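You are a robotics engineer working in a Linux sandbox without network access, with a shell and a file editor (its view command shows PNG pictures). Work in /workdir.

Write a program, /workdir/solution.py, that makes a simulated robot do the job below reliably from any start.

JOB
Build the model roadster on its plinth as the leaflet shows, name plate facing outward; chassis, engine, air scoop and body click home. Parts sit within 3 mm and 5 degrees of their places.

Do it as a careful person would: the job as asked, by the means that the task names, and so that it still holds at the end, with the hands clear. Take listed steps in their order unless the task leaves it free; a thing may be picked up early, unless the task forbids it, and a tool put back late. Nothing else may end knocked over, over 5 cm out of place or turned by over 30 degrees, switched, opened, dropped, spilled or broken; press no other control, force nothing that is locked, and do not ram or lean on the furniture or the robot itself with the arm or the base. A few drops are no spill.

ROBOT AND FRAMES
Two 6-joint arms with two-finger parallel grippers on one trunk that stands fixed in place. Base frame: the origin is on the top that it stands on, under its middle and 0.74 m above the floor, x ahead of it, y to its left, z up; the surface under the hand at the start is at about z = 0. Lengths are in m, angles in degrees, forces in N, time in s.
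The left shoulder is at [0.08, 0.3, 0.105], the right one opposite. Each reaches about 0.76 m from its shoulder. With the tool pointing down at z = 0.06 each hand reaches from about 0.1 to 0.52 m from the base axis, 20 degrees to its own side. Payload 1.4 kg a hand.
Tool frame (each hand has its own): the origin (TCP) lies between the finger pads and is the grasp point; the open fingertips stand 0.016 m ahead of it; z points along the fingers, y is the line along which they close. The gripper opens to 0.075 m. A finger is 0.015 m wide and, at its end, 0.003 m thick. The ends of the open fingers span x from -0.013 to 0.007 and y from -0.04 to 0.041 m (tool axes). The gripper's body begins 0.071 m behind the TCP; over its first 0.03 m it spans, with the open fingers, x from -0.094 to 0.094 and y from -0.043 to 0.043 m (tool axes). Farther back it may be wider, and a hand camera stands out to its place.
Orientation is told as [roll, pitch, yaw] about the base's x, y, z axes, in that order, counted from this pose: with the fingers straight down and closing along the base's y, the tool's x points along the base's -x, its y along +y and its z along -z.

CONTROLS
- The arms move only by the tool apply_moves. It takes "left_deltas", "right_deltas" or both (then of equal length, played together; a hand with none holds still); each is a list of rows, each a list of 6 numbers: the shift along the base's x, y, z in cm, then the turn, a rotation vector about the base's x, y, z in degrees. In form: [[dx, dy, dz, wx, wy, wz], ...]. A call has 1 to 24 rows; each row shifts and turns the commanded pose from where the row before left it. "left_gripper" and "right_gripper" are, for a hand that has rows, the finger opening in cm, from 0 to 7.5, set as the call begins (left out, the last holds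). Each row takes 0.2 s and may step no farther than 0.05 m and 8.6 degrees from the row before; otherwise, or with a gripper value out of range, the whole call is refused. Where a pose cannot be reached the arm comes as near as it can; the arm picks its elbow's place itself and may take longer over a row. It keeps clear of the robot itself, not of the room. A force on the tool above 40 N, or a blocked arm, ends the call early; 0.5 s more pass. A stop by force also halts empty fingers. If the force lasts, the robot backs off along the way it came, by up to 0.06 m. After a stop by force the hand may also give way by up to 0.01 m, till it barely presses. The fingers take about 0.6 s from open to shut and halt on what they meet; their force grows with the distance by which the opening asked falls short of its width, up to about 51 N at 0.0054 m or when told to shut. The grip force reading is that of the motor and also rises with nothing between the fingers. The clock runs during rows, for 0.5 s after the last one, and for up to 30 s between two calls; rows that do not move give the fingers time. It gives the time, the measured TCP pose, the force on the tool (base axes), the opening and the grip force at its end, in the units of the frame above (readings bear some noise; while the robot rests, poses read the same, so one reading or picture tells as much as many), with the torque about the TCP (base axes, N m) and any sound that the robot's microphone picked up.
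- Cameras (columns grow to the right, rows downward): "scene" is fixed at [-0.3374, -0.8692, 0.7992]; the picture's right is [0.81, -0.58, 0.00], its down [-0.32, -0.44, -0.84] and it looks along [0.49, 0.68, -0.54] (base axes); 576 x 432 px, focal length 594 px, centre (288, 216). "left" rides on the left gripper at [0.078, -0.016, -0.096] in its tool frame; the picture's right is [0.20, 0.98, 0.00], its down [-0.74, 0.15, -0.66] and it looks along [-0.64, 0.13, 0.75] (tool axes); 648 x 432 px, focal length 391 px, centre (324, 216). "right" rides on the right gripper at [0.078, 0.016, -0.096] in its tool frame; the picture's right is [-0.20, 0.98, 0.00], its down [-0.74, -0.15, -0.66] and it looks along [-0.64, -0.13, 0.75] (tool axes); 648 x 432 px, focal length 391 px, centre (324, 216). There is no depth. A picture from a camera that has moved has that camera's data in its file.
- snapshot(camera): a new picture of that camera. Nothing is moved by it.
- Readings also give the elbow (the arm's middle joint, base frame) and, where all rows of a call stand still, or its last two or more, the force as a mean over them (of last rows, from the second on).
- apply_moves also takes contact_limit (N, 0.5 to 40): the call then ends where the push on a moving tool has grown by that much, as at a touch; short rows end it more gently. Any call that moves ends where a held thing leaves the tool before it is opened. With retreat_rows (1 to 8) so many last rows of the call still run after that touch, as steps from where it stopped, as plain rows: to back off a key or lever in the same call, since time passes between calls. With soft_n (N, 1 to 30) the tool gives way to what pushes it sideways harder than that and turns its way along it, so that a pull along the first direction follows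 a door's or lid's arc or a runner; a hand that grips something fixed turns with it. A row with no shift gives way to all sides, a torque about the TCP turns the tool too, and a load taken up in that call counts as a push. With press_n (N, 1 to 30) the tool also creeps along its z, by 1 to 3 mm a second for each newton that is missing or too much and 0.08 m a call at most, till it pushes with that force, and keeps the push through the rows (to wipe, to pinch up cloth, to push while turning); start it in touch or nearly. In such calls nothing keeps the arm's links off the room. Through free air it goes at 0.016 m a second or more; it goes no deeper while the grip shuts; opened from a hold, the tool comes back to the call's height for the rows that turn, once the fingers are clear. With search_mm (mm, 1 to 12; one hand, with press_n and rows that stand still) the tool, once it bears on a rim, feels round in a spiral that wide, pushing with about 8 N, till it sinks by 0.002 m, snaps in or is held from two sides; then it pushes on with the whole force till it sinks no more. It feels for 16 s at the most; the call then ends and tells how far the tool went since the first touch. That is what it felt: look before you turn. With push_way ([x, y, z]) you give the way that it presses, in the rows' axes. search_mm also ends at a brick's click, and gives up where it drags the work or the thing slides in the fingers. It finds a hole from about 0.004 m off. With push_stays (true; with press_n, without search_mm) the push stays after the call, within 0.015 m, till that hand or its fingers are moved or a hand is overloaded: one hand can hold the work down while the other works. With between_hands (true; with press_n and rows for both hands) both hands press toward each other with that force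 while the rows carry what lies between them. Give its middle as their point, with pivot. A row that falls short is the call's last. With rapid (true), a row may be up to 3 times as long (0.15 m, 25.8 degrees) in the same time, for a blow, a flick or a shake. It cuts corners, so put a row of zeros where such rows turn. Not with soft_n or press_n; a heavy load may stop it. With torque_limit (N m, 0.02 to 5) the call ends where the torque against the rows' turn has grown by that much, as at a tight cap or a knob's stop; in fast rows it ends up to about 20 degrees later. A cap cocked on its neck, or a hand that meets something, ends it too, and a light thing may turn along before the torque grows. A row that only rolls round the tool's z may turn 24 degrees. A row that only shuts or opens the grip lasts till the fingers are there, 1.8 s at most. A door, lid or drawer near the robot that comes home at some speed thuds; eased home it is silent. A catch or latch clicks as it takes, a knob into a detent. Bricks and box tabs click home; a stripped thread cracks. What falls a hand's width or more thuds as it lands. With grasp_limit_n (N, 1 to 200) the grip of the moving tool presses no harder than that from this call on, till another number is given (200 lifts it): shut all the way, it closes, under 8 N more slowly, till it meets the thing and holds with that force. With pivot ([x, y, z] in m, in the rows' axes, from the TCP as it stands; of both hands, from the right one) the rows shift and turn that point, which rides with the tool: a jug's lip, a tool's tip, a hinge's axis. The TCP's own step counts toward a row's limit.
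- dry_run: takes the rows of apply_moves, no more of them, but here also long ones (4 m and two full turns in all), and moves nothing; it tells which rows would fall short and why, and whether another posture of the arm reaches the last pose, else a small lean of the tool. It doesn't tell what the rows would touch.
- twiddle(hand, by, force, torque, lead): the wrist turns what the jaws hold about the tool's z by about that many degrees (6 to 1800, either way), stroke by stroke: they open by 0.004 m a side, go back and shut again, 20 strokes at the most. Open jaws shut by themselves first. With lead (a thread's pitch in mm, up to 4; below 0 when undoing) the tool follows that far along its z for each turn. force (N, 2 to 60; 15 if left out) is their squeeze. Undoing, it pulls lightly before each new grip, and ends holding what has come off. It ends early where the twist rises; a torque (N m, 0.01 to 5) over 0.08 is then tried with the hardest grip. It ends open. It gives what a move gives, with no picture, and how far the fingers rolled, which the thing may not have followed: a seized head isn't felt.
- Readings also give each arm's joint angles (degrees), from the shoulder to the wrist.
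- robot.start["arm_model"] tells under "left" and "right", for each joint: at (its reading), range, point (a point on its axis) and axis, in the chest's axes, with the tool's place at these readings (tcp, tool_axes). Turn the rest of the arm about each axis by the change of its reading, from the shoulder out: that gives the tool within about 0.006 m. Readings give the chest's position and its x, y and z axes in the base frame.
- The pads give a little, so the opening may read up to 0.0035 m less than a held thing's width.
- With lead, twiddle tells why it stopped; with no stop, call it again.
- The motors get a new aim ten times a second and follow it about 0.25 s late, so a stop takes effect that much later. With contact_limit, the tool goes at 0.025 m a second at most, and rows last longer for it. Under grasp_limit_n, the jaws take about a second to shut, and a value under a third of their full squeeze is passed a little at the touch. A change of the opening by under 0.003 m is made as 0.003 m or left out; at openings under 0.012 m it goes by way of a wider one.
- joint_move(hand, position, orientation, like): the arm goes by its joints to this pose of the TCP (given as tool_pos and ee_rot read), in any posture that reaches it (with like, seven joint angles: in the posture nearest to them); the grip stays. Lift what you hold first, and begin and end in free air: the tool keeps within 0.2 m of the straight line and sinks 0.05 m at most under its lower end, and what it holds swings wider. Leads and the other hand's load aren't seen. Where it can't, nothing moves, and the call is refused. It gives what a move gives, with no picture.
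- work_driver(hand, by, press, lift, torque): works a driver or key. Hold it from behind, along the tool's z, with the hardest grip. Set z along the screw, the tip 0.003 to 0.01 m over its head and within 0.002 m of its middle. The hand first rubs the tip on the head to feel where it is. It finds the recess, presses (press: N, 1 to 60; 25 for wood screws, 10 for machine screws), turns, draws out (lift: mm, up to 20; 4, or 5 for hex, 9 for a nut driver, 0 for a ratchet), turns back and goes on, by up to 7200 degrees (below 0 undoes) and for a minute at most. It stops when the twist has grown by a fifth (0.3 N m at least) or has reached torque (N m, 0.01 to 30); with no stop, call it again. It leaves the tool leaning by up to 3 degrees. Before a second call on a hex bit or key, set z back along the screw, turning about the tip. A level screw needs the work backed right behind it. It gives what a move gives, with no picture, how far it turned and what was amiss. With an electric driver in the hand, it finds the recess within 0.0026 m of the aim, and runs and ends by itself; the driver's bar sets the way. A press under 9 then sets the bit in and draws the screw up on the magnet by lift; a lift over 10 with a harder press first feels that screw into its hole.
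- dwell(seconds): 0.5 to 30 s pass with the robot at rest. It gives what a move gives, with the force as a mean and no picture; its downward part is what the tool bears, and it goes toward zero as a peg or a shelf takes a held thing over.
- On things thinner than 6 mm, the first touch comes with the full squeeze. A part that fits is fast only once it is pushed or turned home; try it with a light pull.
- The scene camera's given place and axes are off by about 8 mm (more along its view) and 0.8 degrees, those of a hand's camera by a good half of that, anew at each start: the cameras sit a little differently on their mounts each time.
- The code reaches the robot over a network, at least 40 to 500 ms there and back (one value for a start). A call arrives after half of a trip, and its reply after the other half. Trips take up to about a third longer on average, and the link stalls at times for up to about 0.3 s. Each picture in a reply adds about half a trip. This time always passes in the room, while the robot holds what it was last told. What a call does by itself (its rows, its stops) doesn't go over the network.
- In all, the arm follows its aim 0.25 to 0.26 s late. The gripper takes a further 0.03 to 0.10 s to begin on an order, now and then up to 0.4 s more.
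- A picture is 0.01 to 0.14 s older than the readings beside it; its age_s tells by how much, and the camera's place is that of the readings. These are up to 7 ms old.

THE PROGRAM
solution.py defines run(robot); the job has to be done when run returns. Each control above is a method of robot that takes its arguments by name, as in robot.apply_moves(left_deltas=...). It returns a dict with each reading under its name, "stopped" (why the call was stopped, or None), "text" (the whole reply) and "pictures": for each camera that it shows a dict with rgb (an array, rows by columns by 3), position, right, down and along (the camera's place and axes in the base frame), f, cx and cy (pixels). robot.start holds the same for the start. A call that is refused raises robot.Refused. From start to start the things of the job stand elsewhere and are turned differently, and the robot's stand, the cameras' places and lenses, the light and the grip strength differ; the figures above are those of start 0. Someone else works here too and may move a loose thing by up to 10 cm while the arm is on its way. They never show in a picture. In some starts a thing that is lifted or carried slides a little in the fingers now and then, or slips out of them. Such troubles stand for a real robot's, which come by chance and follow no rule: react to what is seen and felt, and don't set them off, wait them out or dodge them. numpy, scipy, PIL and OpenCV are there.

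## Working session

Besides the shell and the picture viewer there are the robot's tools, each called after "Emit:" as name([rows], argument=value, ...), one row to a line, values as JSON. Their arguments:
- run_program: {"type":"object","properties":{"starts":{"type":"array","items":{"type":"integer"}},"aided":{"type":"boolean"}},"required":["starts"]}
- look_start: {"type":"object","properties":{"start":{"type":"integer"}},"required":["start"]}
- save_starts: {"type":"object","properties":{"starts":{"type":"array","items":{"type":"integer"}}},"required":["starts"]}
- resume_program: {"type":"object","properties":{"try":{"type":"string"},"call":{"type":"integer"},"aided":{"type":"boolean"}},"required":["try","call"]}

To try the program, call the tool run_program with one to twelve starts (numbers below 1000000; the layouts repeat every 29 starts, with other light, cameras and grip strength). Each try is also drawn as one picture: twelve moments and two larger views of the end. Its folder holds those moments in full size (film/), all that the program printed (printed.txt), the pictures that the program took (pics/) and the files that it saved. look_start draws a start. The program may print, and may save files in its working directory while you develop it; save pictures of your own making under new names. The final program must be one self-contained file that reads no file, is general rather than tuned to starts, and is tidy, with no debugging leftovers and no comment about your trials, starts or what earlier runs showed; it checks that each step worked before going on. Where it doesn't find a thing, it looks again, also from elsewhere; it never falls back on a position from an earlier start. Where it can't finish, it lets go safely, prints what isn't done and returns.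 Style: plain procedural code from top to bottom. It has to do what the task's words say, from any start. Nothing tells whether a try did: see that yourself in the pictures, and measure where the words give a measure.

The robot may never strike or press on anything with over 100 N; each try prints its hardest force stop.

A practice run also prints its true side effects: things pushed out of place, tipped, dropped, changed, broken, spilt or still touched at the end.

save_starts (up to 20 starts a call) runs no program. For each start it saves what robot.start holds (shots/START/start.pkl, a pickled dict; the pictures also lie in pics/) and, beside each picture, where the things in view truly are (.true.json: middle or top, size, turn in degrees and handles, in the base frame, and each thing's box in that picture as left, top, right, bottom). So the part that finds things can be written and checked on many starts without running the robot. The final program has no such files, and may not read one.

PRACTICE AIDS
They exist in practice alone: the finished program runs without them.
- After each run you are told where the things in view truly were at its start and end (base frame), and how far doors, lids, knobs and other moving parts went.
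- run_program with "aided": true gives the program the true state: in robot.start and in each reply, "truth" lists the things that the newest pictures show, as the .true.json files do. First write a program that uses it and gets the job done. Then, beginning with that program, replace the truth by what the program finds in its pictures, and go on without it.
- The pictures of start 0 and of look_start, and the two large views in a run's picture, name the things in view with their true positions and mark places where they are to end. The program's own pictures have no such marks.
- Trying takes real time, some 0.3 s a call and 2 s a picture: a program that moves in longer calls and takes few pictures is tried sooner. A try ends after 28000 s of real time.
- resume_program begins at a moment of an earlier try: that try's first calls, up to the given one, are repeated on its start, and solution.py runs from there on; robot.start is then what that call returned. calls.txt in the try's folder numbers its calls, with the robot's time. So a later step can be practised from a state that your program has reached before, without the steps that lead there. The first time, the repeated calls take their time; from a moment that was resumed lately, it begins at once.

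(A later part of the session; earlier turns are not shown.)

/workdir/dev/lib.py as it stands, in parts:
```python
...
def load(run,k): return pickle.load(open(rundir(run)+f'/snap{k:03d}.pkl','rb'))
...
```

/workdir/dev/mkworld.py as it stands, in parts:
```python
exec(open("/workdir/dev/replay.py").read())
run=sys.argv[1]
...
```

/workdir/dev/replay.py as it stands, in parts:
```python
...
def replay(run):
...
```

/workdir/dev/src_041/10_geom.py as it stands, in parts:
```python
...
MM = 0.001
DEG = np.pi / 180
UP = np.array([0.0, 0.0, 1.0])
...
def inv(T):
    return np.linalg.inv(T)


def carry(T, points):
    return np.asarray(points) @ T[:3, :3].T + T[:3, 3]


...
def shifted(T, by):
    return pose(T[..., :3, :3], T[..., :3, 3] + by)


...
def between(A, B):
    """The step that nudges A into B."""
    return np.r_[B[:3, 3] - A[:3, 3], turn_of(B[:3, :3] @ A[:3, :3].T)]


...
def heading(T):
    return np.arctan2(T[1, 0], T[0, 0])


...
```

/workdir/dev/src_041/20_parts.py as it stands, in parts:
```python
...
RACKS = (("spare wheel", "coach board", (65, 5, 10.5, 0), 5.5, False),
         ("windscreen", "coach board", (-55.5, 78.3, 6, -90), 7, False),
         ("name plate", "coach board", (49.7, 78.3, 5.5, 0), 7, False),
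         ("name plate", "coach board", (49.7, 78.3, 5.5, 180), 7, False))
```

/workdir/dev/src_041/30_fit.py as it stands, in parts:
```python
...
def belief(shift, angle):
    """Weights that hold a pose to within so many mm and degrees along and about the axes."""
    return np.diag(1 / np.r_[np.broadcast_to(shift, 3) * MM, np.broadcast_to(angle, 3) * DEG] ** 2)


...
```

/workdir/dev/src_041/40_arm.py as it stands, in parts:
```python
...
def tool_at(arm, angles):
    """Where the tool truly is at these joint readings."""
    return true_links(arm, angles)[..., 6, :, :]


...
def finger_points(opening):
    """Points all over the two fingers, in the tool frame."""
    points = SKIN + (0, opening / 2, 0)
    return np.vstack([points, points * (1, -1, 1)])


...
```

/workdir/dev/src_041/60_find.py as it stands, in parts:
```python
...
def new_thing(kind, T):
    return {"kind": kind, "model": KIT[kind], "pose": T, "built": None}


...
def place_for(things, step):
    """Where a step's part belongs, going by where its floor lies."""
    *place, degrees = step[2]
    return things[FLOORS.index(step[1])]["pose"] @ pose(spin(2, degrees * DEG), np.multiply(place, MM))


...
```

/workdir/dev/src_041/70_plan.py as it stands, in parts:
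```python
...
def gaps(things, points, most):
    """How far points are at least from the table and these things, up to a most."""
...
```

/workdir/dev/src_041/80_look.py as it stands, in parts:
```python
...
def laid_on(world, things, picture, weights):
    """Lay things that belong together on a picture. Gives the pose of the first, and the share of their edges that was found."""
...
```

View /tmp/m0.jpg

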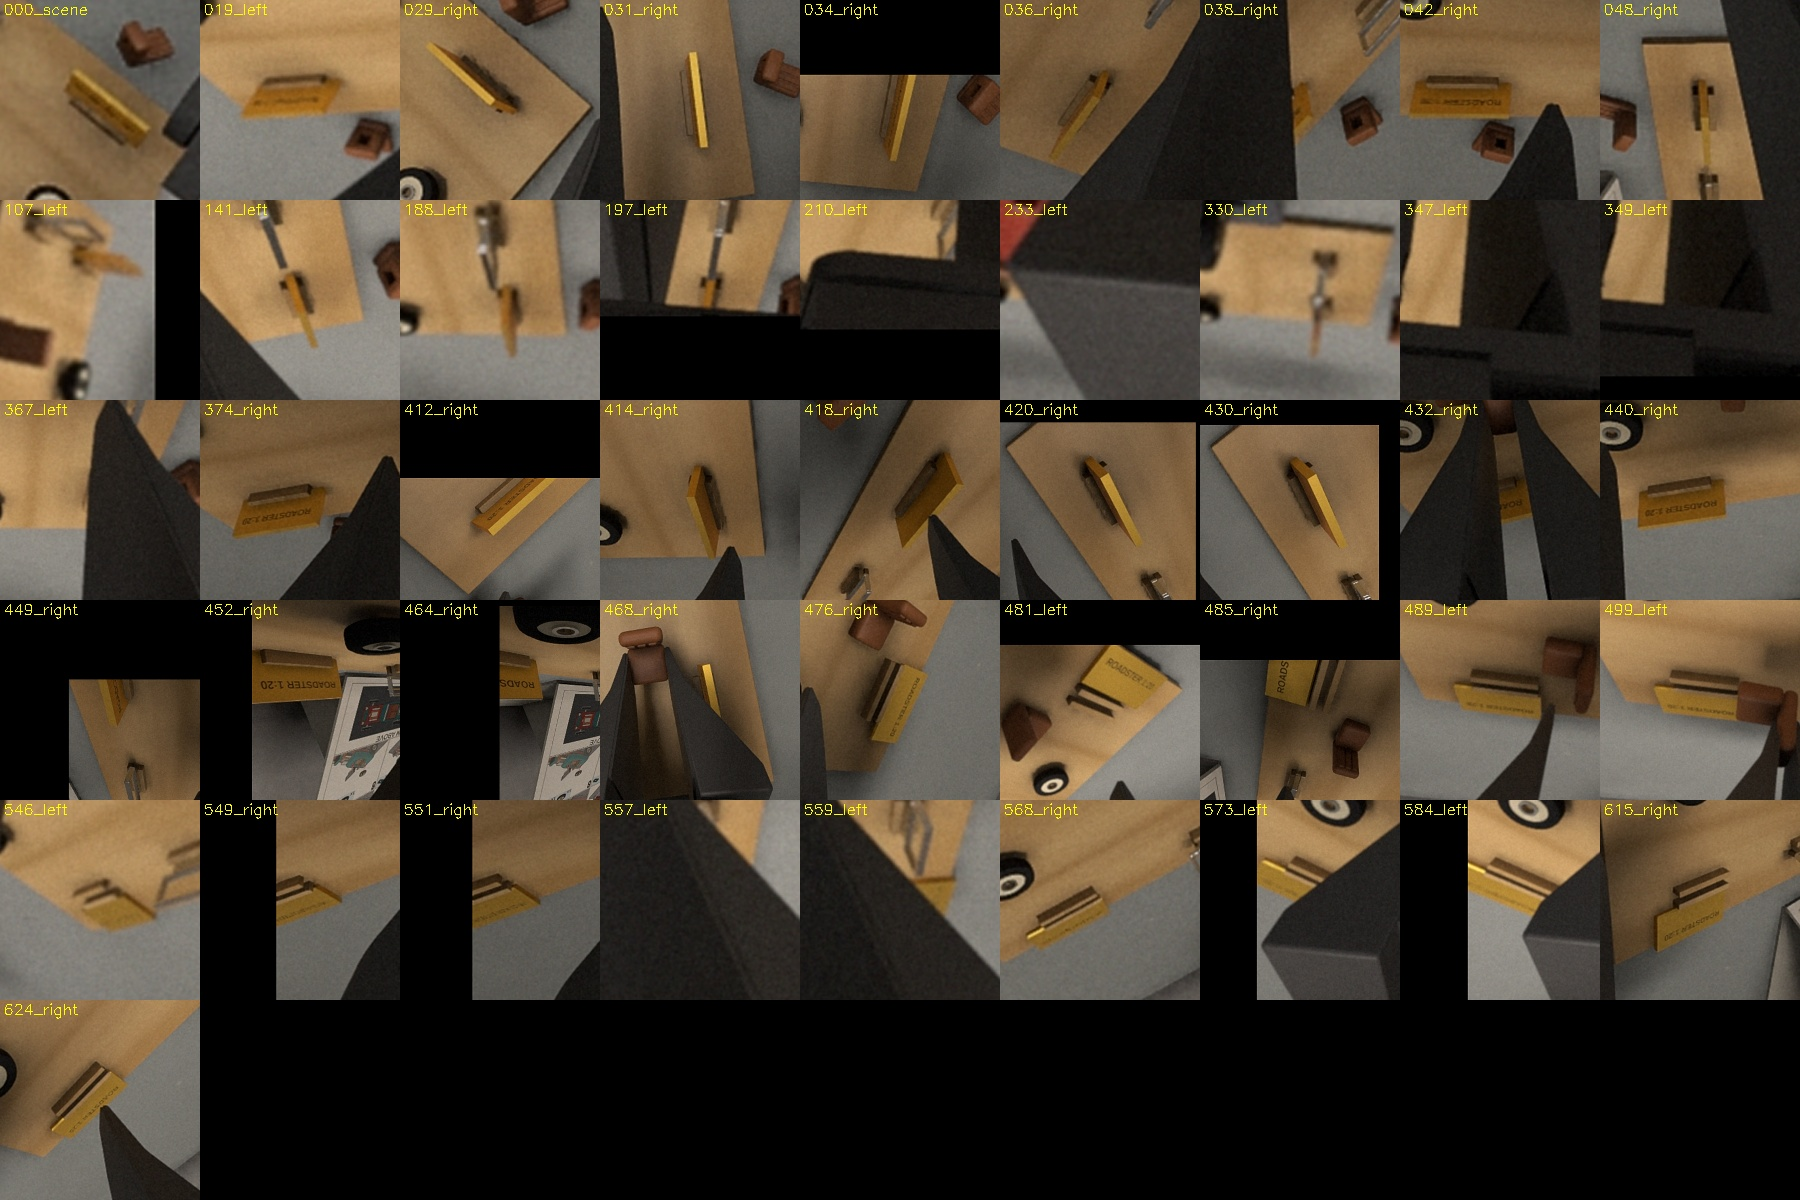

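```bash
cd /workdir; python - <<'E'
import glob,os,cv2,numpy as np,json
ims=[]
for n in ('449_right','452_right','464_right','468_right','476_right','485_right'):
    im=cv2.imread(f'runs/041_start175/pics/{n}.png');im=np.uint8(255*(im/255.)**.7);cv2.putText(im,n,(3,14),0,.5,(0,255,255),1);ims.append(im)
    print(n,json.load(open(f'runs/041_start175/pics/{n}.json')))
cv2.imwrite('/tmp/m0.jpg',np.vstack([np.hstack(ims[:3]),np.hstack(ims[3:])]))
E
sed -n 425,465p runs/041_start175/calls.txt; cat src/80_look.py
```

```text
449_right {'position': [0.2575, -0.2831, 0.1597], 'right': [-0.9578, -0.2648, 0.1118], 'down': [-0.0688, 0.5888, 0.8053], 'along': [-0.2791, 0.7637, -0.5821], 'f': 390.9, 'cx': 324.0, 'cy': 216.0, 'age_s': 0.022}
452_right {'position': [0.1636, -0.3026, 0.0485], 'right': [-0.9018, 0.3578, 0.2424], 'down': [0.2172, -0.1095, 0.97], 'along': [0.3735, 0.9273, 0.0211], 'f': 390.9, 'cx': 324.0, 'cy': 216.0, 'age_s': 0.033}
464_right {'position': [0.1712, -0.2751, 0.0567], 'right': [-0.9035, 0.3582, 0.2349], 'down': [0.2103, -0.1068, 0.9717], 'along': [0.3732, 0.9275, 0.0211], 'f': 390.9, 'cx': 324.0, 'cy': 216.0, 'age_s': 0.036}
468_right {'position': [0.3139, -0.1622, 0.1668], 'right': [0.9477, -0.2441, -0.2057], 'down': [-0.2303, -0.9691, 0.089], 'along': [-0.2211, -0.037, -0.9746], 'f': 390.9, 'cx': 324.0, 'cy': 216.0, 'age_s': 0.025}
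476_right {'position': [0.1775, -0.155, 0.1656], 'right': [0.7414, 0.3433, 0.5766], 'down': [0.1296, -0.9163, 0.3789], 'along': [0.6584, -0.2062, -0.7238], 'f': 390.9, 'cx': 324.0, 'cy': 216.0, 'age_s': 0.019}
485_right {'position': [0.3255, -0.2824, 0.1602], 'right': [-0.9565, -0.268, 0.1157], 'down': [-0.0639, 0.579, 0.8128], 'along': [-0.2848, 0.77, -0.5709], 'f': 390.9, 'cx': 324.0, 'cy': 216.0, 'age_s': 0.044}
425 897.8 s apply_moves
426 899.4 s apply_moves
427 900.7 s apply_moves
428 903.6 s apply_moves
429 903.9 s snapshot
430 907.0 s apply_moves
431 913.5 s apply_moves
432 916.4 s apply_moves
433 916.6 s snapshot
434 923.3 s apply_moves
435 926.2 s apply_moves
436 931.8 s apply_moves
437 932.0 s snapshot
438 941.7 s apply_moves
439 947.9 s apply_moves
440 949.2 s apply_moves
441 949.5 s snapshot
442 951.3 s apply_moves
443 952.3 s apply_moves
444 953.8 s apply_moves
445 955.0 s apply_moves
446 955.9 s apply_moves
447 957.9 s apply_moves
448 959.6 s apply_moves
449 961.6 s apply_moves
450 962.9 s apply_moves
451 963.1 s snapshot
452 967.0 s apply_moves
453 968.0 s apply_moves
454 968.9 s apply_moves
455 969.1 s snapshot
456 971.7 s apply_moves
457 972.6 s apply_moves
458 974.4 s apply_moves
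459 974.6 s snapshot
460 977.0 s apply_moves
461 978.8 s apply_moves
462 979.0 s snapshot
463 981.7 s apply_moves
464 981.9 s snapshot
465 984.5 s apply_moves


# ---------------------------------------------------------------- looking

SURVEY = ((40, 5, 15, -20, -50, 95), (10, -5, 35, -30, -55, 75), (-10, -10, 20, -15, 0, 80), (-35, 25, -20, -10, -10, 75),
          (-60, 0, 10, -25, 0, 100), (-60, -15, 15, -10, 5, 40), (-20, -15, 40, -20, 40, -85), (25, 5, 5, -15, -5, -110))
BY_SIZE = ("chassis", "body", "rear axle", "front axle", "engine", "radiator", "name plate", "spare wheel", "seat",
           "windscreen", "air scoop")
POSTURES = np.array([spin(2, yaw * DEG) @ spin(1, a * DEG) @ spin(0, b * DEG) @ DOWNWARD
                     for yaw in range(0, 360, 15) for a in (-45, -30, -15, 0, 15, 30) for b in (-40, -20, 0, 20, 40)])


def sweep(arm, spread):
    """Pictures of the table from the survey's postures, off by up to so many degrees. They also tell about the camera."""
    pictures = []
    for degrees in SURVEY:
        drive(arm, [mirrored(arm, degrees + CHANCE.uniform(-spread, spread, 6))] * 2)
        pictures.append(snap(arm))
    drive(arm, [mirrored(arm, PARK)] * 2)
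    find_mount(arm, pictures)
    find_grey(arm, pictures)
    return pictures


def first_survey(robot):
    """Look over the whole table with both hands, and learn the arms' errors and where everything lies; None if that fails."""
    arms = [new_arm(robot, hand) for hand in SIDES]
    for arm in arms:
        drive(arm, [mirrored(arm, (0, 0, 10, -15, 0, 0)), mirrored(arm, PARK)], 0.075)
    for spread in (0, 3, 3):
        pictures = [picture for arm in arms for picture in sweep(arm, spread)]
        floors = find_floors(arms, pictures, 1) or find_floors(arms, pictures, -1)
        if floors:
            world = {"arms": arms, "things": floors + [find_leaflet(pictures, floors)], "plinth": floors[2], "in_vain": []}
            spot_parts(world, pictures)
            return world
    return None


def spot_parts(world, pictures):
    """Forget the loose parts and find them anew, the large ones first. For the part wanted next any guess is taken."""
    earlier = world["things"]
    world["things"] = [thing for thing in earlier if thing["built"] or thing["kind"] not in GRIPS]
    left = [step[0] for step in steps_left(world)]
    for kind in sorted(left, key=BY_SIZE.index):
        wanted = kind == left[0] and all(thing["built"] or thing["kind"] != kind for thing in world["things"])
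        last_seen = [middle_of(thing) for thing in earlier if thing["kind"] == kind and not thing["built"]]
        worth, T = spot_part(kind, pictures, world["things"], last_seen, world["in_vain"] if wanted else [])
        if worth > (-0.5 if wanted else 0.15):
            world["things"].append(new_thing(kind, T))
    note("survey", world)


def survey_again(world):
    """Look over the whole table once more, from slightly other places, for whatever has been moved."""
    pictures = []
    for arm, other in zip(world["arms"], world["arms"][::-1]):
        park(world, other)
        for degrees in SURVEY:
            if travel(world, arm, mirrored(arm, degrees + CHANCE.uniform(-4, 4, 6)), 0.075):
                pictures.append(snap(arm))
    if not pictures:
        return
    views, flat = [backdrop(picture, []) for picture in pictures], relief([])
    for floor in world["things"][:len(FLOORS)]:
        things = car_of(world) if floor is world["plinth"] else [floor]
        group, slab = [(thing["model"], inv(floor["pose"]) @ thing["pose"]) for thing in things], slab_of(floor["kind"])
        poses = [pose(spin(2, heading(floor["pose"]) + a * DEG), p) for p in likely_places(slab, views, flat, 4)
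                 for a in (-20, 0, 20) if np.linalg.norm(p - floor["pose"][:3, 3]) < 0.16]
        poses = climb(slab, np.array(poses + [floor["pose"]]), views, flat, np.geomspace(0.02, 0.001, 12), 2, 0, 500)
        fits = [fit(group, T, pictures, (), belief((8, 8, 0.3), (0.1, 0.1, 3)), None, (6, 3, 1.5), 150)
                for T in (floor["pose"], poses[0])]
        T = fits[int(fits[1][1] > fits[0][1] + 0.05)][0]
        for thing, (_, L) in zip(things, group):
            thing["pose"] = T @ L
    spot_parts(world, pictures)


def middle_of(thing):
    return carry(thing["pose"], thing["model"]["middle"])


def look_at(world, thing, earlier=()):
    """A picture of a thing from near by, from another side than the earlier ones; None if there is no such place.

    A thing in one hand is looked at by the other, from low down and across the fingers.
    """
    point, distance = middle_of(thing), 0.165 + 0.9 * thing["model"]["radius"]
    holder = next((arm for arm in world["arms"] if arm["load"] is thing), None)
    others = nearby(bodies(world["things"], [thing]) + (hand_of(holder) if holder else []), point, 0.1)
    probes = carry(thing["pose"], thing["model"]["spot"][:16]) + (0 if holder else 0.004 * UP)
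    options = []
    for arm in [other_arm(world, holder)] if holder else world["arms"]:
        ray = arm["mount"][:3, :3] @ unit([0, -0.22, 1])
        to_eye = -POSTURES @ ray
        bearing = ((np.arcsin(to_eye[:, 2]) - (28 if holder else 48) * DEG) / (20 * DEG)) ** 2
        for picture in earlier:
            bearing += 4 * np.exp((to_eye @ unit(picture["pose"][:3, 3] - point) - 1) / 0.3)
        if holder:
            across = np.abs(to_eye @ tool_now(holder)[:3, 1])
            bearing += np.where(across > 0.3, 6 * (1 - across), np.inf)
        for reach in distance + np.array([0.05, 0.1, 0.15] if holder else [0, 0.07]):
            angles = angles_for(arm, pose(POSTURES, point - POSTURES @ (arm["mount"][:3, 3] + ray * reach)))
            swing = np.abs(np.nan_to_num(angles) - arm["angles"]).max(1)
            costs = bearing + posture_costs(arm, angles) / 3 + 20 * (reach - distance) + 0.3 * swing
            options += [(costs[k], arm, angles[k], point + to_eye[k] * reach) for k in np.flatnonzero(np.isfinite(costs))]
    tries = 0
    for _, arm, angles, eye in sorted(options, key=lambda option: option[0])[:400]:
        hidden = np.any([hidden_by(model, T, probes, eye) for model, T in others] + [np.zeros(len(probes))], 0)
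        if hidden.mean() > (0.7 if holder else 0.4) or tool_at(arm, angles)[2, 3] < 0.065:
            continue
        if room(world, arm, angles[None], 0.075, bodies(world["things"]), holder is not None)[0] < 0.015:
            continue
        if (holder or park(world, other_arm(world, arm))) and travel(world, arm, angles, 0.075, 0):
            return snap(arm)
        tries += 1
        if tries == 4:
            break
    return None


def examine(thing, pictures, others):
    """The poses in which a part may lie, going by pictures from near by, as (merit, whole views, pose), best first."""
    model, point = thing["model"], middle_of(thing)
    views, scene = [backdrop(picture, others) for picture in pictures], scenery(others, point, model["radius"])
    found = judged(model, [thing["pose"]], views, scene, 1)
    for _ in range(3):
        found += guesses(thing["kind"], point, views, others, scene, 4, True)
        found.sort(key=lambda guess: -guess[0])
        found += propped(model, [thing["pose"], found[0][2]], views, scene)
        worth, _, T = max(found, key=lambda guess: guess[0])
        if worth > 1:
            break
        point = carry(T, model["middle"])
    for _ in range(2):
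        for view in views:
            seen = fit([(model, np.eye(4))], T, [view], scene["others"], belief(1, 0.05), None, (3, 1.5), 200)[0]
            view["pose"] = shifted(view["pose"], T[:3, 3] - seen[:3, 3])
        T = judged(model, [T], views, scene, 1)[0][2]
    rivals = [guess[2] for guess in sorted(found, key=lambda guess: -guess[0])]
    found = judged(model, [T, *mistakable(model, T), *rivals], views, scene, 12)
    note("inspect", thing, views, found, pictures)
    return found


def inspect(world, thing):
    """Look at a loose part from several sides until it is clear how it lies. Tells whether it is there."""
    pictures = []
    for count, least in ((3, 0.3), (5, 0.4)):
        while len(pictures) < count and (picture := look_at(world, thing, pictures)):
            pictures.append(picture)
        found = examine(thing, pictures, [other for other in world["things"] if other is not thing]) if pictures else []
        if not found or found[0][0] < least:
            return False
        worth, _, thing["pose"] = found[0]
        rivals = [guess[0] for guess in found if gap_between(thing["model"], guess[2], thing["pose"])[1] > 30 * DEG]
        if worth > 0.75 and max(rivals, default=0) < worth - 0.08:
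            break
    return True


def car_of(world):
    return [world["plinth"]] + [thing for thing in world["things"] if thing["built"]]


def site_of(world, step):
    """The things that a step's part goes on."""
    return car_of(world) if step[1] == "plinth" else [world["things"][FLOORS.index(step[1])]]


def laid_on(world, things, picture, weights):
    """Lay things that belong together on a picture. Gives the pose of the first, and the share of their edges that was found."""
    T = things[0]["pose"]
    group = [(thing["model"], inv(T) @ thing["pose"]) for thing in things]
    others = bodies([thing for thing in world["things"] if "board" not in thing["kind"]], things)
    others = nearby(others + hand_of(other_arm(world, picture["arm"])), T[:3, 3], things[0]["model"]["radius"] + 0.05)
    begins = [shifted(T, (x * MM, y * MM, 0)) for x, y in ((0, 0), (3, 0), (-3, 0), (0, 3), (0, -3))]
    fits = [fit(group, begin, [picture], others, weights, T, (4, 2, 1), 150) for begin in begins]
    fitted = max(fits, key=lambda option: option[1] - 0.005 * apart(option[0], T)[0] / MM)[0]
    fitted, found, _ = fit(group, fitted, [picture], others, weights, T, (1.5, 1), 400)
    note("refit", things, picture, fitted, found, others)
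    return fitted, found


def refit(world, things, picture, weights, least):
    """Move things that belong together to where a picture shows them. Tells whether the least share of their edges was found."""
    T, found = laid_on(world, things, picture, weights)
    move = T @ inv(things[0]["pose"])
    for thing in things if found > least else ():
        thing["pose"] = move @ thing["pose"]
    return found > least


def refit_site(world, step, picture):
    return refit(world, site_of(world, step), picture, belief((3, 3, 1), (0.5, 0.5, 1.5)), 0.38)


def side_view(world, thing, site, earlier=()):
    """A picture of a part at or over a site, by a hand that does not hold it, its place told by that site; or None."""
    picture = look_at(world, thing, earlier)
    T, found = laid_on(world, site, picture, belief(4, 1.5)) if picture else (None, 0)
    return dict(picture, pose=site[0]["pose"] @ inv(T) @ picture["pose"]) if found > 0.45 else None
```

View /tmp/m0.jpg

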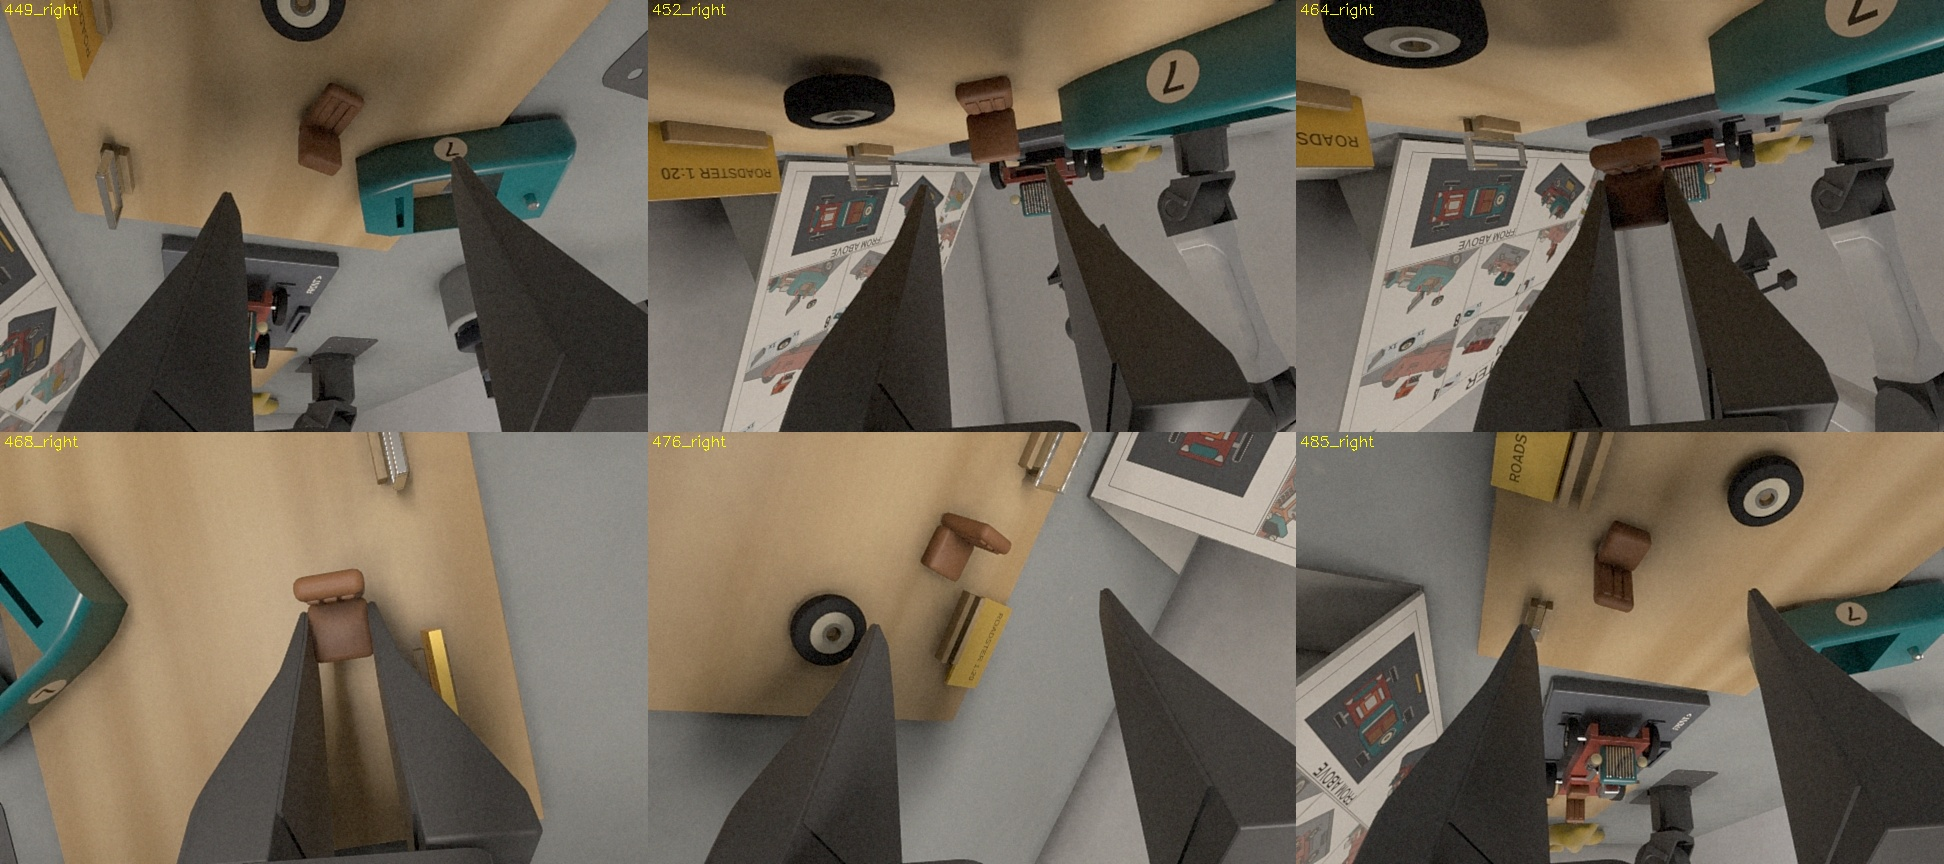

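```bash
cd /workdir/dev; cat lib.py; cat mkworld.py; cat tail_axle.py; cat ../mk.sh ../final.sh; cat > /tmp/c.py <<'E'
exec(open("/workdir/dev/replay.py").read())
w,fs,get=replay('041_start175')
print([(t['kind'],(t['pose'][:3,3]/MM).round(1),round(heading(t['pose'])/DEG,1)) for t in w['things']])
plate=new_thing('name plate',place_for(w['things'],RACKS[2]));w['things'].append(plate)
f=[f for f in fs if '468_' in f][0];p=get(f,.02);a=p['arm']
T,fo=laid_on(w,[w['things'][1],plate],p,belief(4,1.5));print('board seen',fo,between(w['things'][1]['pose'],T)/MM)
move=T@inv(w['things'][1]['pose']);P=move@plate['pose']
tool=tool_at(a,p['angles']);print(tool.round(3))
for dz in (.025,.028):
  for o in (.02,.026,.029,.034,.04):
    pts=carry(shifted(tool,-dz*UP),finger_points(o))
    print(dz,o,'gap to plate: believed',(gaps([(plate['model'],plate['pose'])],pts,.03).min()/MM).round(1),'seen',(gaps([(plate['model'],P)],pts,.03).min()/MM).round(1))
E
time python /tmp/c.py
```

```text
import sys,pickle,glob,os
sys.path.insert(0,'/workdir/dev')
for f in sorted(glob.glob('/workdir/src/*.py')): exec(compile(open(f).read(),f,'exec'))
from mont import mont
rx=lambda a:spin(0,a);ry=lambda a:spin(1,a);rz=lambda a:spin(2,a)
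np.set_printoptions(precision=3,suppress=True,linewidth=200)
def rundir(run): return sorted(glob.glob(f'/workdir/runs/{run}*'))[0]
def load(run,k): return pickle.load(open(rundir(run)+f'/snap{k:03d}.pkl','rb'))
def nsnap(run): return len(glob.glob(rundir(run)+'/snap*.pkl'))
def mkpic(d,cam=None):
    cam=cam or d['cam'];p=d['pictures'][cam]
    R=Rotation.from_matrix(np.c_[p['right'],p['down'],p['along']]).as_matrix()
    rgb=p['rgb'];tone=cv2.GaussianBlur((np.sqrt(rgb/255.)*255*256).astype(np.uint16),(0,0),0.6)
    free=np.zeros(rgb.shape[:2],bool);free[3:-3,3:-3]=True
    if cam!='scene':
        m=np.zeros(rgb.shape[:2],np.uint8)
        polys=[[(195,140),(245,160),(275,432),(0,432),(0,380)],[(410,105),(460,110),(648,290),(648,432),(460,432)],[(0,360),(648,360),(648,432),(0,432)]]
        for q in polys: cv2.fillPoly(m,[np.array(q)],1)
        if cam=='left': m=m[:,::-1]
        free&=m==0
    return dict(pose=pose(R,p['position']),f=p['f'],centre=np.array([p['cx']-.5,p['cy']-.5]),rgb=rgb,tone=tone,free=free,grain=1.0,cam=cam,d=d)
def truth(d,name):
    return [t for t in d['truth'] if t['name']==name]
def overlay(pic,things,scale=2,crop=True,pad=15,rot=True,others=(),text=None):
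    im=(255*(pic['rgb'][:,:,::-1]/255.)**.7).astype(np.uint8)
    P=[project(pic,carry(T,m['edge'][outline(pic,m,T,list(things)+list(others),3000)]))[0] for m,T in things]
    A=np.vstack(P) if P else np.zeros((0,2))
    x0=y0=0
    if crop and len(A):
        x0,y0=np.maximum(A.min(0)-pad,0).astype(int);x1,y1=(A.max(0)+pad).astype(int);im=im[y0:y1,x0:x1]
    if scale>20: scale=scale/max(im.shape[:2])
    im=cv2.resize(im,None,fx=scale,fy=scale,interpolation=cv2.INTER_CUBIC)
    cols=[(0,255,0),(255,0,255),(0,255,255),(255,255,0),(0,0,255),(255,128,0)]
    for k,p in enumerate(P):
        for u,v in ((p-[x0,y0]+.5)*scale-.5): cv2.circle(im,(int(round(u*16)),int(round(v*16))),10 if scale>2.5 else 4,cols[k%6],-1,cv2.LINE_8 if scale<=2.5 else cv2.LINE_AA,4)
    if rot and pic['cam']!='scene': im=cv2.rotate(im,cv2.ROTATE_180)
    if text is not None: cv2.putText(im,str(text),(3,15),0,.5,(0,0,0),3);cv2.putText(im,str(text),(3,15),0,.5,(0,255,255))
    return im
def rectify(pic,T,xr,yr,res=6,grid=10):
    # plane z=0 of T, ranges in mm
    xs=np.arange(xr[0],xr[1],1/res);ys=np.arange(yr[1],yr[0],-1/res)
    X,Y=np.meshgrid(xs,ys);P=carry(T,np.stack([X,Y,0*X],-1)*MM)
    im=sample(np.ascontiguousarray(pic['rgb'][:,:,::-1]),project(pic,P)[0]);im=(255*(im/255.)**.7).astype(np.uint8)
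    for x in range(int(np.ceil(xr[0]/grid))*grid,int(xr[1]),grid):
        u=int((x-xr[0])*res);im[::4,u]=(0,255,255);cv2.putText(im,str(x),(u+1,10),0,.35,(0,255,0))
    for y in range(int(np.ceil(yr[0]/grid))*grid+grid*(yr[0]%grid==0),int(yr[1]),grid):
        v=int((yr[1]-y)*res);im[v,::4]=(0,255,255);cv2.putText(im,str(y),(1,v-1),0,.35,(0,255,0))
    return im

NAMES={'model plinth':'plinth','thin-tyred axle':'front axle','fat-tyred axle':'rear axle','model radiator':'radiator','bucket seat':'seat','spare wheel':'spare wheel','model windscreen':'windscreen','name plate':'name plate','model chassis':'chassis','model engine':'engine','air scoop':'air scoop','roadster body':'body','chassis parts board':'chassis board','coach parts board':'coach board','roadster leaflet':'leaflet'}
def survey_data(d):
    D=pickle.load(open(d+'/data.pkl','rb'));tr={}
    for r in D:
        r['shot']['rgb']=cv2.imdecode(r['shot']['rgb'],1)
        for t in r['truth'] or []:
            if t['name'] in NAMES: tr[(t['name'],tuple(np.round(t['centre'],2)))]=dict(t,kind=NAMES[t['name']])
    arms={r['hand']:dict(hand=r['hand'],side=SIDES[r['hand']],errors=np.zeros(24),read_mount=r['read_mount'],mount=r['read_mount'],white=None) for r in D}
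    return D,arms,list(tr.values())
def truth_pose(t,M):
    R=rz(t['yaw']*DEG);return pose(R,np.array(t['centre'])-R@M['middle'])
SC=np.r_[[MM]*3,[DEG]*3]
def calibrated(d):
    D,arms,tr=survey_data(d);cal,marks=pickle.load(open(d+'/truecal.pkl','rb'))
    for h,(e,m) in cal.items(): arms[h].update(errors=e,mount=m)
    pics=[dict(new_picture(arms[r['hand']],r['shot'],r['opening']),cam=r['hand'],r=r) for r in D]
    MID={'plinth':[0,-.0075,0],'chassis board':[0,0,0],'coach board':[0,0,0]};A=[];B=[]
    for t in tr:
        if t['kind'] in MID: A.append(t['centre'][:2]);B.append(carry(marks[t['kind']],MID[t['kind']])[:2])
    A=np.array(A);B=np.array(B);a=A-A.mean(0);b=B-B.mean(0);yaw=np.arctan2((a[:,0]*b[:,1]-a[:,1]*b[:,0]).sum(),(a*b).sum())
    G=pose(rz(yaw));G[:2,3]=B.mean(0)-G[:2,:2]@A.mean(0)
    return arms,tr,pics,marks,G
RUNS=sorted(glob.glob('/workdir/runs/009*')+glob.glob('/workdir/runs/010*'))
def leaflet_pose(t):
    R=rz((t['yaw']+90)*DEG);return pose(R,np.array([*t['centre'][:2],0])-R@[.0965,0,0])
def sample(image, pixels):
    """Image values at pixels given as rows by columns by 2."""
    pixels = np.asarray(pixels, np.float32)
    return cv2.remap(image, pixels[..., 0], pixels[..., 1], cv2.INTER_LINEAR, borderMode=cv2.BORDER_REPLICATE)


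def note(*a): pass
def restore(run,n):
    d=pickle.load(open(rundir(run)+f'/o/{n:03d}.pkl','rb'));things=[dict(t,model=KIT[t['kind']]) for t in d['things']]
    arms={h:dict(hand=h,side=s,errors=USUAL_ERRORS,opening=.075,load=None,failures=[],bias=np.zeros(6)) for h,s in SIDES.items()}
    for h,e in d.get('errors',{}).items(): arms[h]['errors']=e
    for a in arms.values(): a['angles']=a['aim']=mirrored(a,PARK)
    pics=[]
    for p in d['pics']:
        a=arms[p['hand']];a.update(grey=p['grey'],mount=p['mount']);rgb=cv2.imdecode(p['rgb'],1)
        q=dict(p,arm=a,rgb=rgb,grain=1.0,tone=cv2.GaussianBlur(TONES[rgb],(0,0),0.6),cam=p['hand']);q['free']=beside_gripper(q);pics.append(q)
    return d,dict(arms=list(arms.values()),things=things,plinth=things[2],in_vain=[]),pics
import json
def run_pics(run,n):
    """all hand pictures of a run, with the calibration of dump n"""
    d,w,_=restore(run,n);rd=rundir(run);out=[]
    for k in sorted(glob.glob(rd+'/o/*.pkl')):
        e=pickle.load(open(k,'rb'))
        for p in e['pics']:
            a=w['arms'][p['hand']=='right'];a.update(grey=p['grey'],mount=p['mount'])
        if all('grey' in a for a in w['arms']): break
    for a in w['arms']:
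        j=json.load(open(rd+f"/pics/000_{a['hand']}.json"));s=a['side']
        st=pickle.load(open(f"/workdir/shots/{rd.split('start')[-1]}/start.pkl",'rb'))
        a['read_mount']=inv(read_pose(st,a['hand']))@camera_pose(st['pictures'][a['hand']])
        a.setdefault('mount',a['read_mount']);a.setdefault('grey',w['arms'][0].get('grey'))
    def get(f):
        a=w['arms'][f.endswith('right.png')];j=json.load(open(f[:-3]+'json'));rgb=cv2.imread(f)[:,:,::-1].copy()
        ang=solve(a['side'],camera_pose(j)@inv(a['read_mount']))
        p=dict(arm=a,angles=ang,opening=.075,rgb=rgb,f=j['f'],centre=np.array([j['cx'],j['cy']])-.5,pose=tool_at(a,ang)@a['mount'],tone=cv2.GaussianBlur(TONES[rgb],(0,0),.6),cam=a['hand']);p['free']=beside_gripper(p);return p
    return w,[f for f in sorted(glob.glob(rd+'/pics/*.png')) if 'scene' not in f][2:],get
exec(open("/workdir/dev/replay.py").read())
run=sys.argv[1]
w,fs,get=replay(run)
pics=[get(f) for f in sorted(glob.glob(rundir(run)+'/pics/*.png'),key=lambda f:int(os.path.basename(f).split('_')[0])) if 'scene' not in f][2:18]
w['things'].append(find_leaflet(pics,w['things']))
if len(sys.argv)>2:
    x,y,a=map(float,sys.argv[2:5]);w['plinth']['pose']=pose(spin(2,a*DEG),(x*MM,y*MM,0))
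pickle.dump(dict(arms=[{k:v for k,v in a.items() if k!='robot'} for a in w['arms']],things=[(t['kind'],t['pose']) for t in w['things']]),open('/workdir/dev/world.pkl','wb'))
def _run(robot):
    d=pickle.load(open('/workdir/dev/world.pkl','rb'));arms=d['arms'];r=robot.dwell(seconds=.5)
    for a in arms:
        a['robot']=robot;a['angles']=a['aim']=solve(a['side'],read_pose(r,a['hand']));a['opening']=r[a['hand']+'_opening']
    things=[new_thing(k,T) for k,T in d['things']]
    things+=[dict(new_thing(s[0],place_for(things,s)),built=s) for s in STEPS]
    world=dict(arms=arms,things=things,plinth=things[2],in_vain=[]);_W['world']=world
    def tr():
        for a in arms: park(world,a)
        t={x['name']:x for x in robot.snapshot(camera='scene').get('truth') or []}
        if 'model plinth' not in t: return
        P=t['model plinth'];R=spin(2,P['yaw']*DEG)
        log('TRUTH',P['centre'],P['yaw'],{k:((np.subtract(t[k]['centre'],P['centre'])@R)/MM-(0,7.5,0)).round(1) for k in ('thin-tyred axle','fat-tyred axle','model chassis') if k in t})
    axles=[t for t in things if 'axle' in t['kind']]
    tr()
    for ax in axles: centre_axle(world,ax)
    tr()
    for ys in ((2.5,-5),(-2.5,3)):
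        for ax,y in zip(axles,ys):
            arm,path=plan_push(world,ax,-y*MM);path=shifted(path,np.array([0,0,y*MM])[:,None]*ax['pose'][:3,1])
            park(world,other_arm(world,arm));travel(world,arm,angles_for(arm,path[0]),0);settle(arm,path[1]);glide(arm,path[2],.002);glide(arm,path[1]);glide(arm,path[0])
        log('displaced',ys);tr()
        for ax in axles: centre_axle(world,ax)
        tr()
#!/bin/bash
cd /workdir; cat src/*.py dev/tail.py "$@" > solution.py; python -m py_compile solution.py && rm -rf __pycache__
#!/bin/bash
cd /workdir; cat src/*.py | grep -v '^ *note(' > solution.py; python -c "import ast;ast.parse(open('solution.py').read())"; grep -n "note" solution.py; wc -l solution.py
[('chassis board', array([237.6, 378.1,   0. ]), np.float64(-90.9)), ('coach board', array([ 245.2, -137.9,   -0. ]), np.float64(-88.6)), ('plinth', array([234.7, 109.3,   0. ]), np.float64(-87.3))]
board seen 0.7163531 [ 0.828 -1.137  0.722 -1.917  0.542 -4.023]
[[ 0.031  0.999  0.038  0.293]
 [ 0.791 -0.048  0.61  -0.161]
 [ 0.611  0.011 -0.791  0.05 ]
 [ 0.     0.     0.     1.   ]]
0.025 0.02 gap to plate: believed 6.5 seen 5.8
0.025 0.026 gap to plate: believed 4.2 seen 4.7
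0.025 0.029 gap to plate: believed 3.7 seen 3.2
0.025 0.034 gap to plate: believed 2.4 seen 1.7
0.025 0.04 gap to plate: believed -0.1 seen 0.5
0.028 0.02 gap to plate: believed 5.8 seen 5.8
0.028 0.026 gap to plate: believed 4.2 seen 4.7
0.028 0.029 gap to plate: believed 2.7 seen 3.2
0.028 0.034 gap to plate: believed 1.0 seen 0.7
0.028 0.04 gap to plate: believed -0.1 seen -0.0
real	0m14.434s
user	0m10.666s
sys	0m0.395s
```

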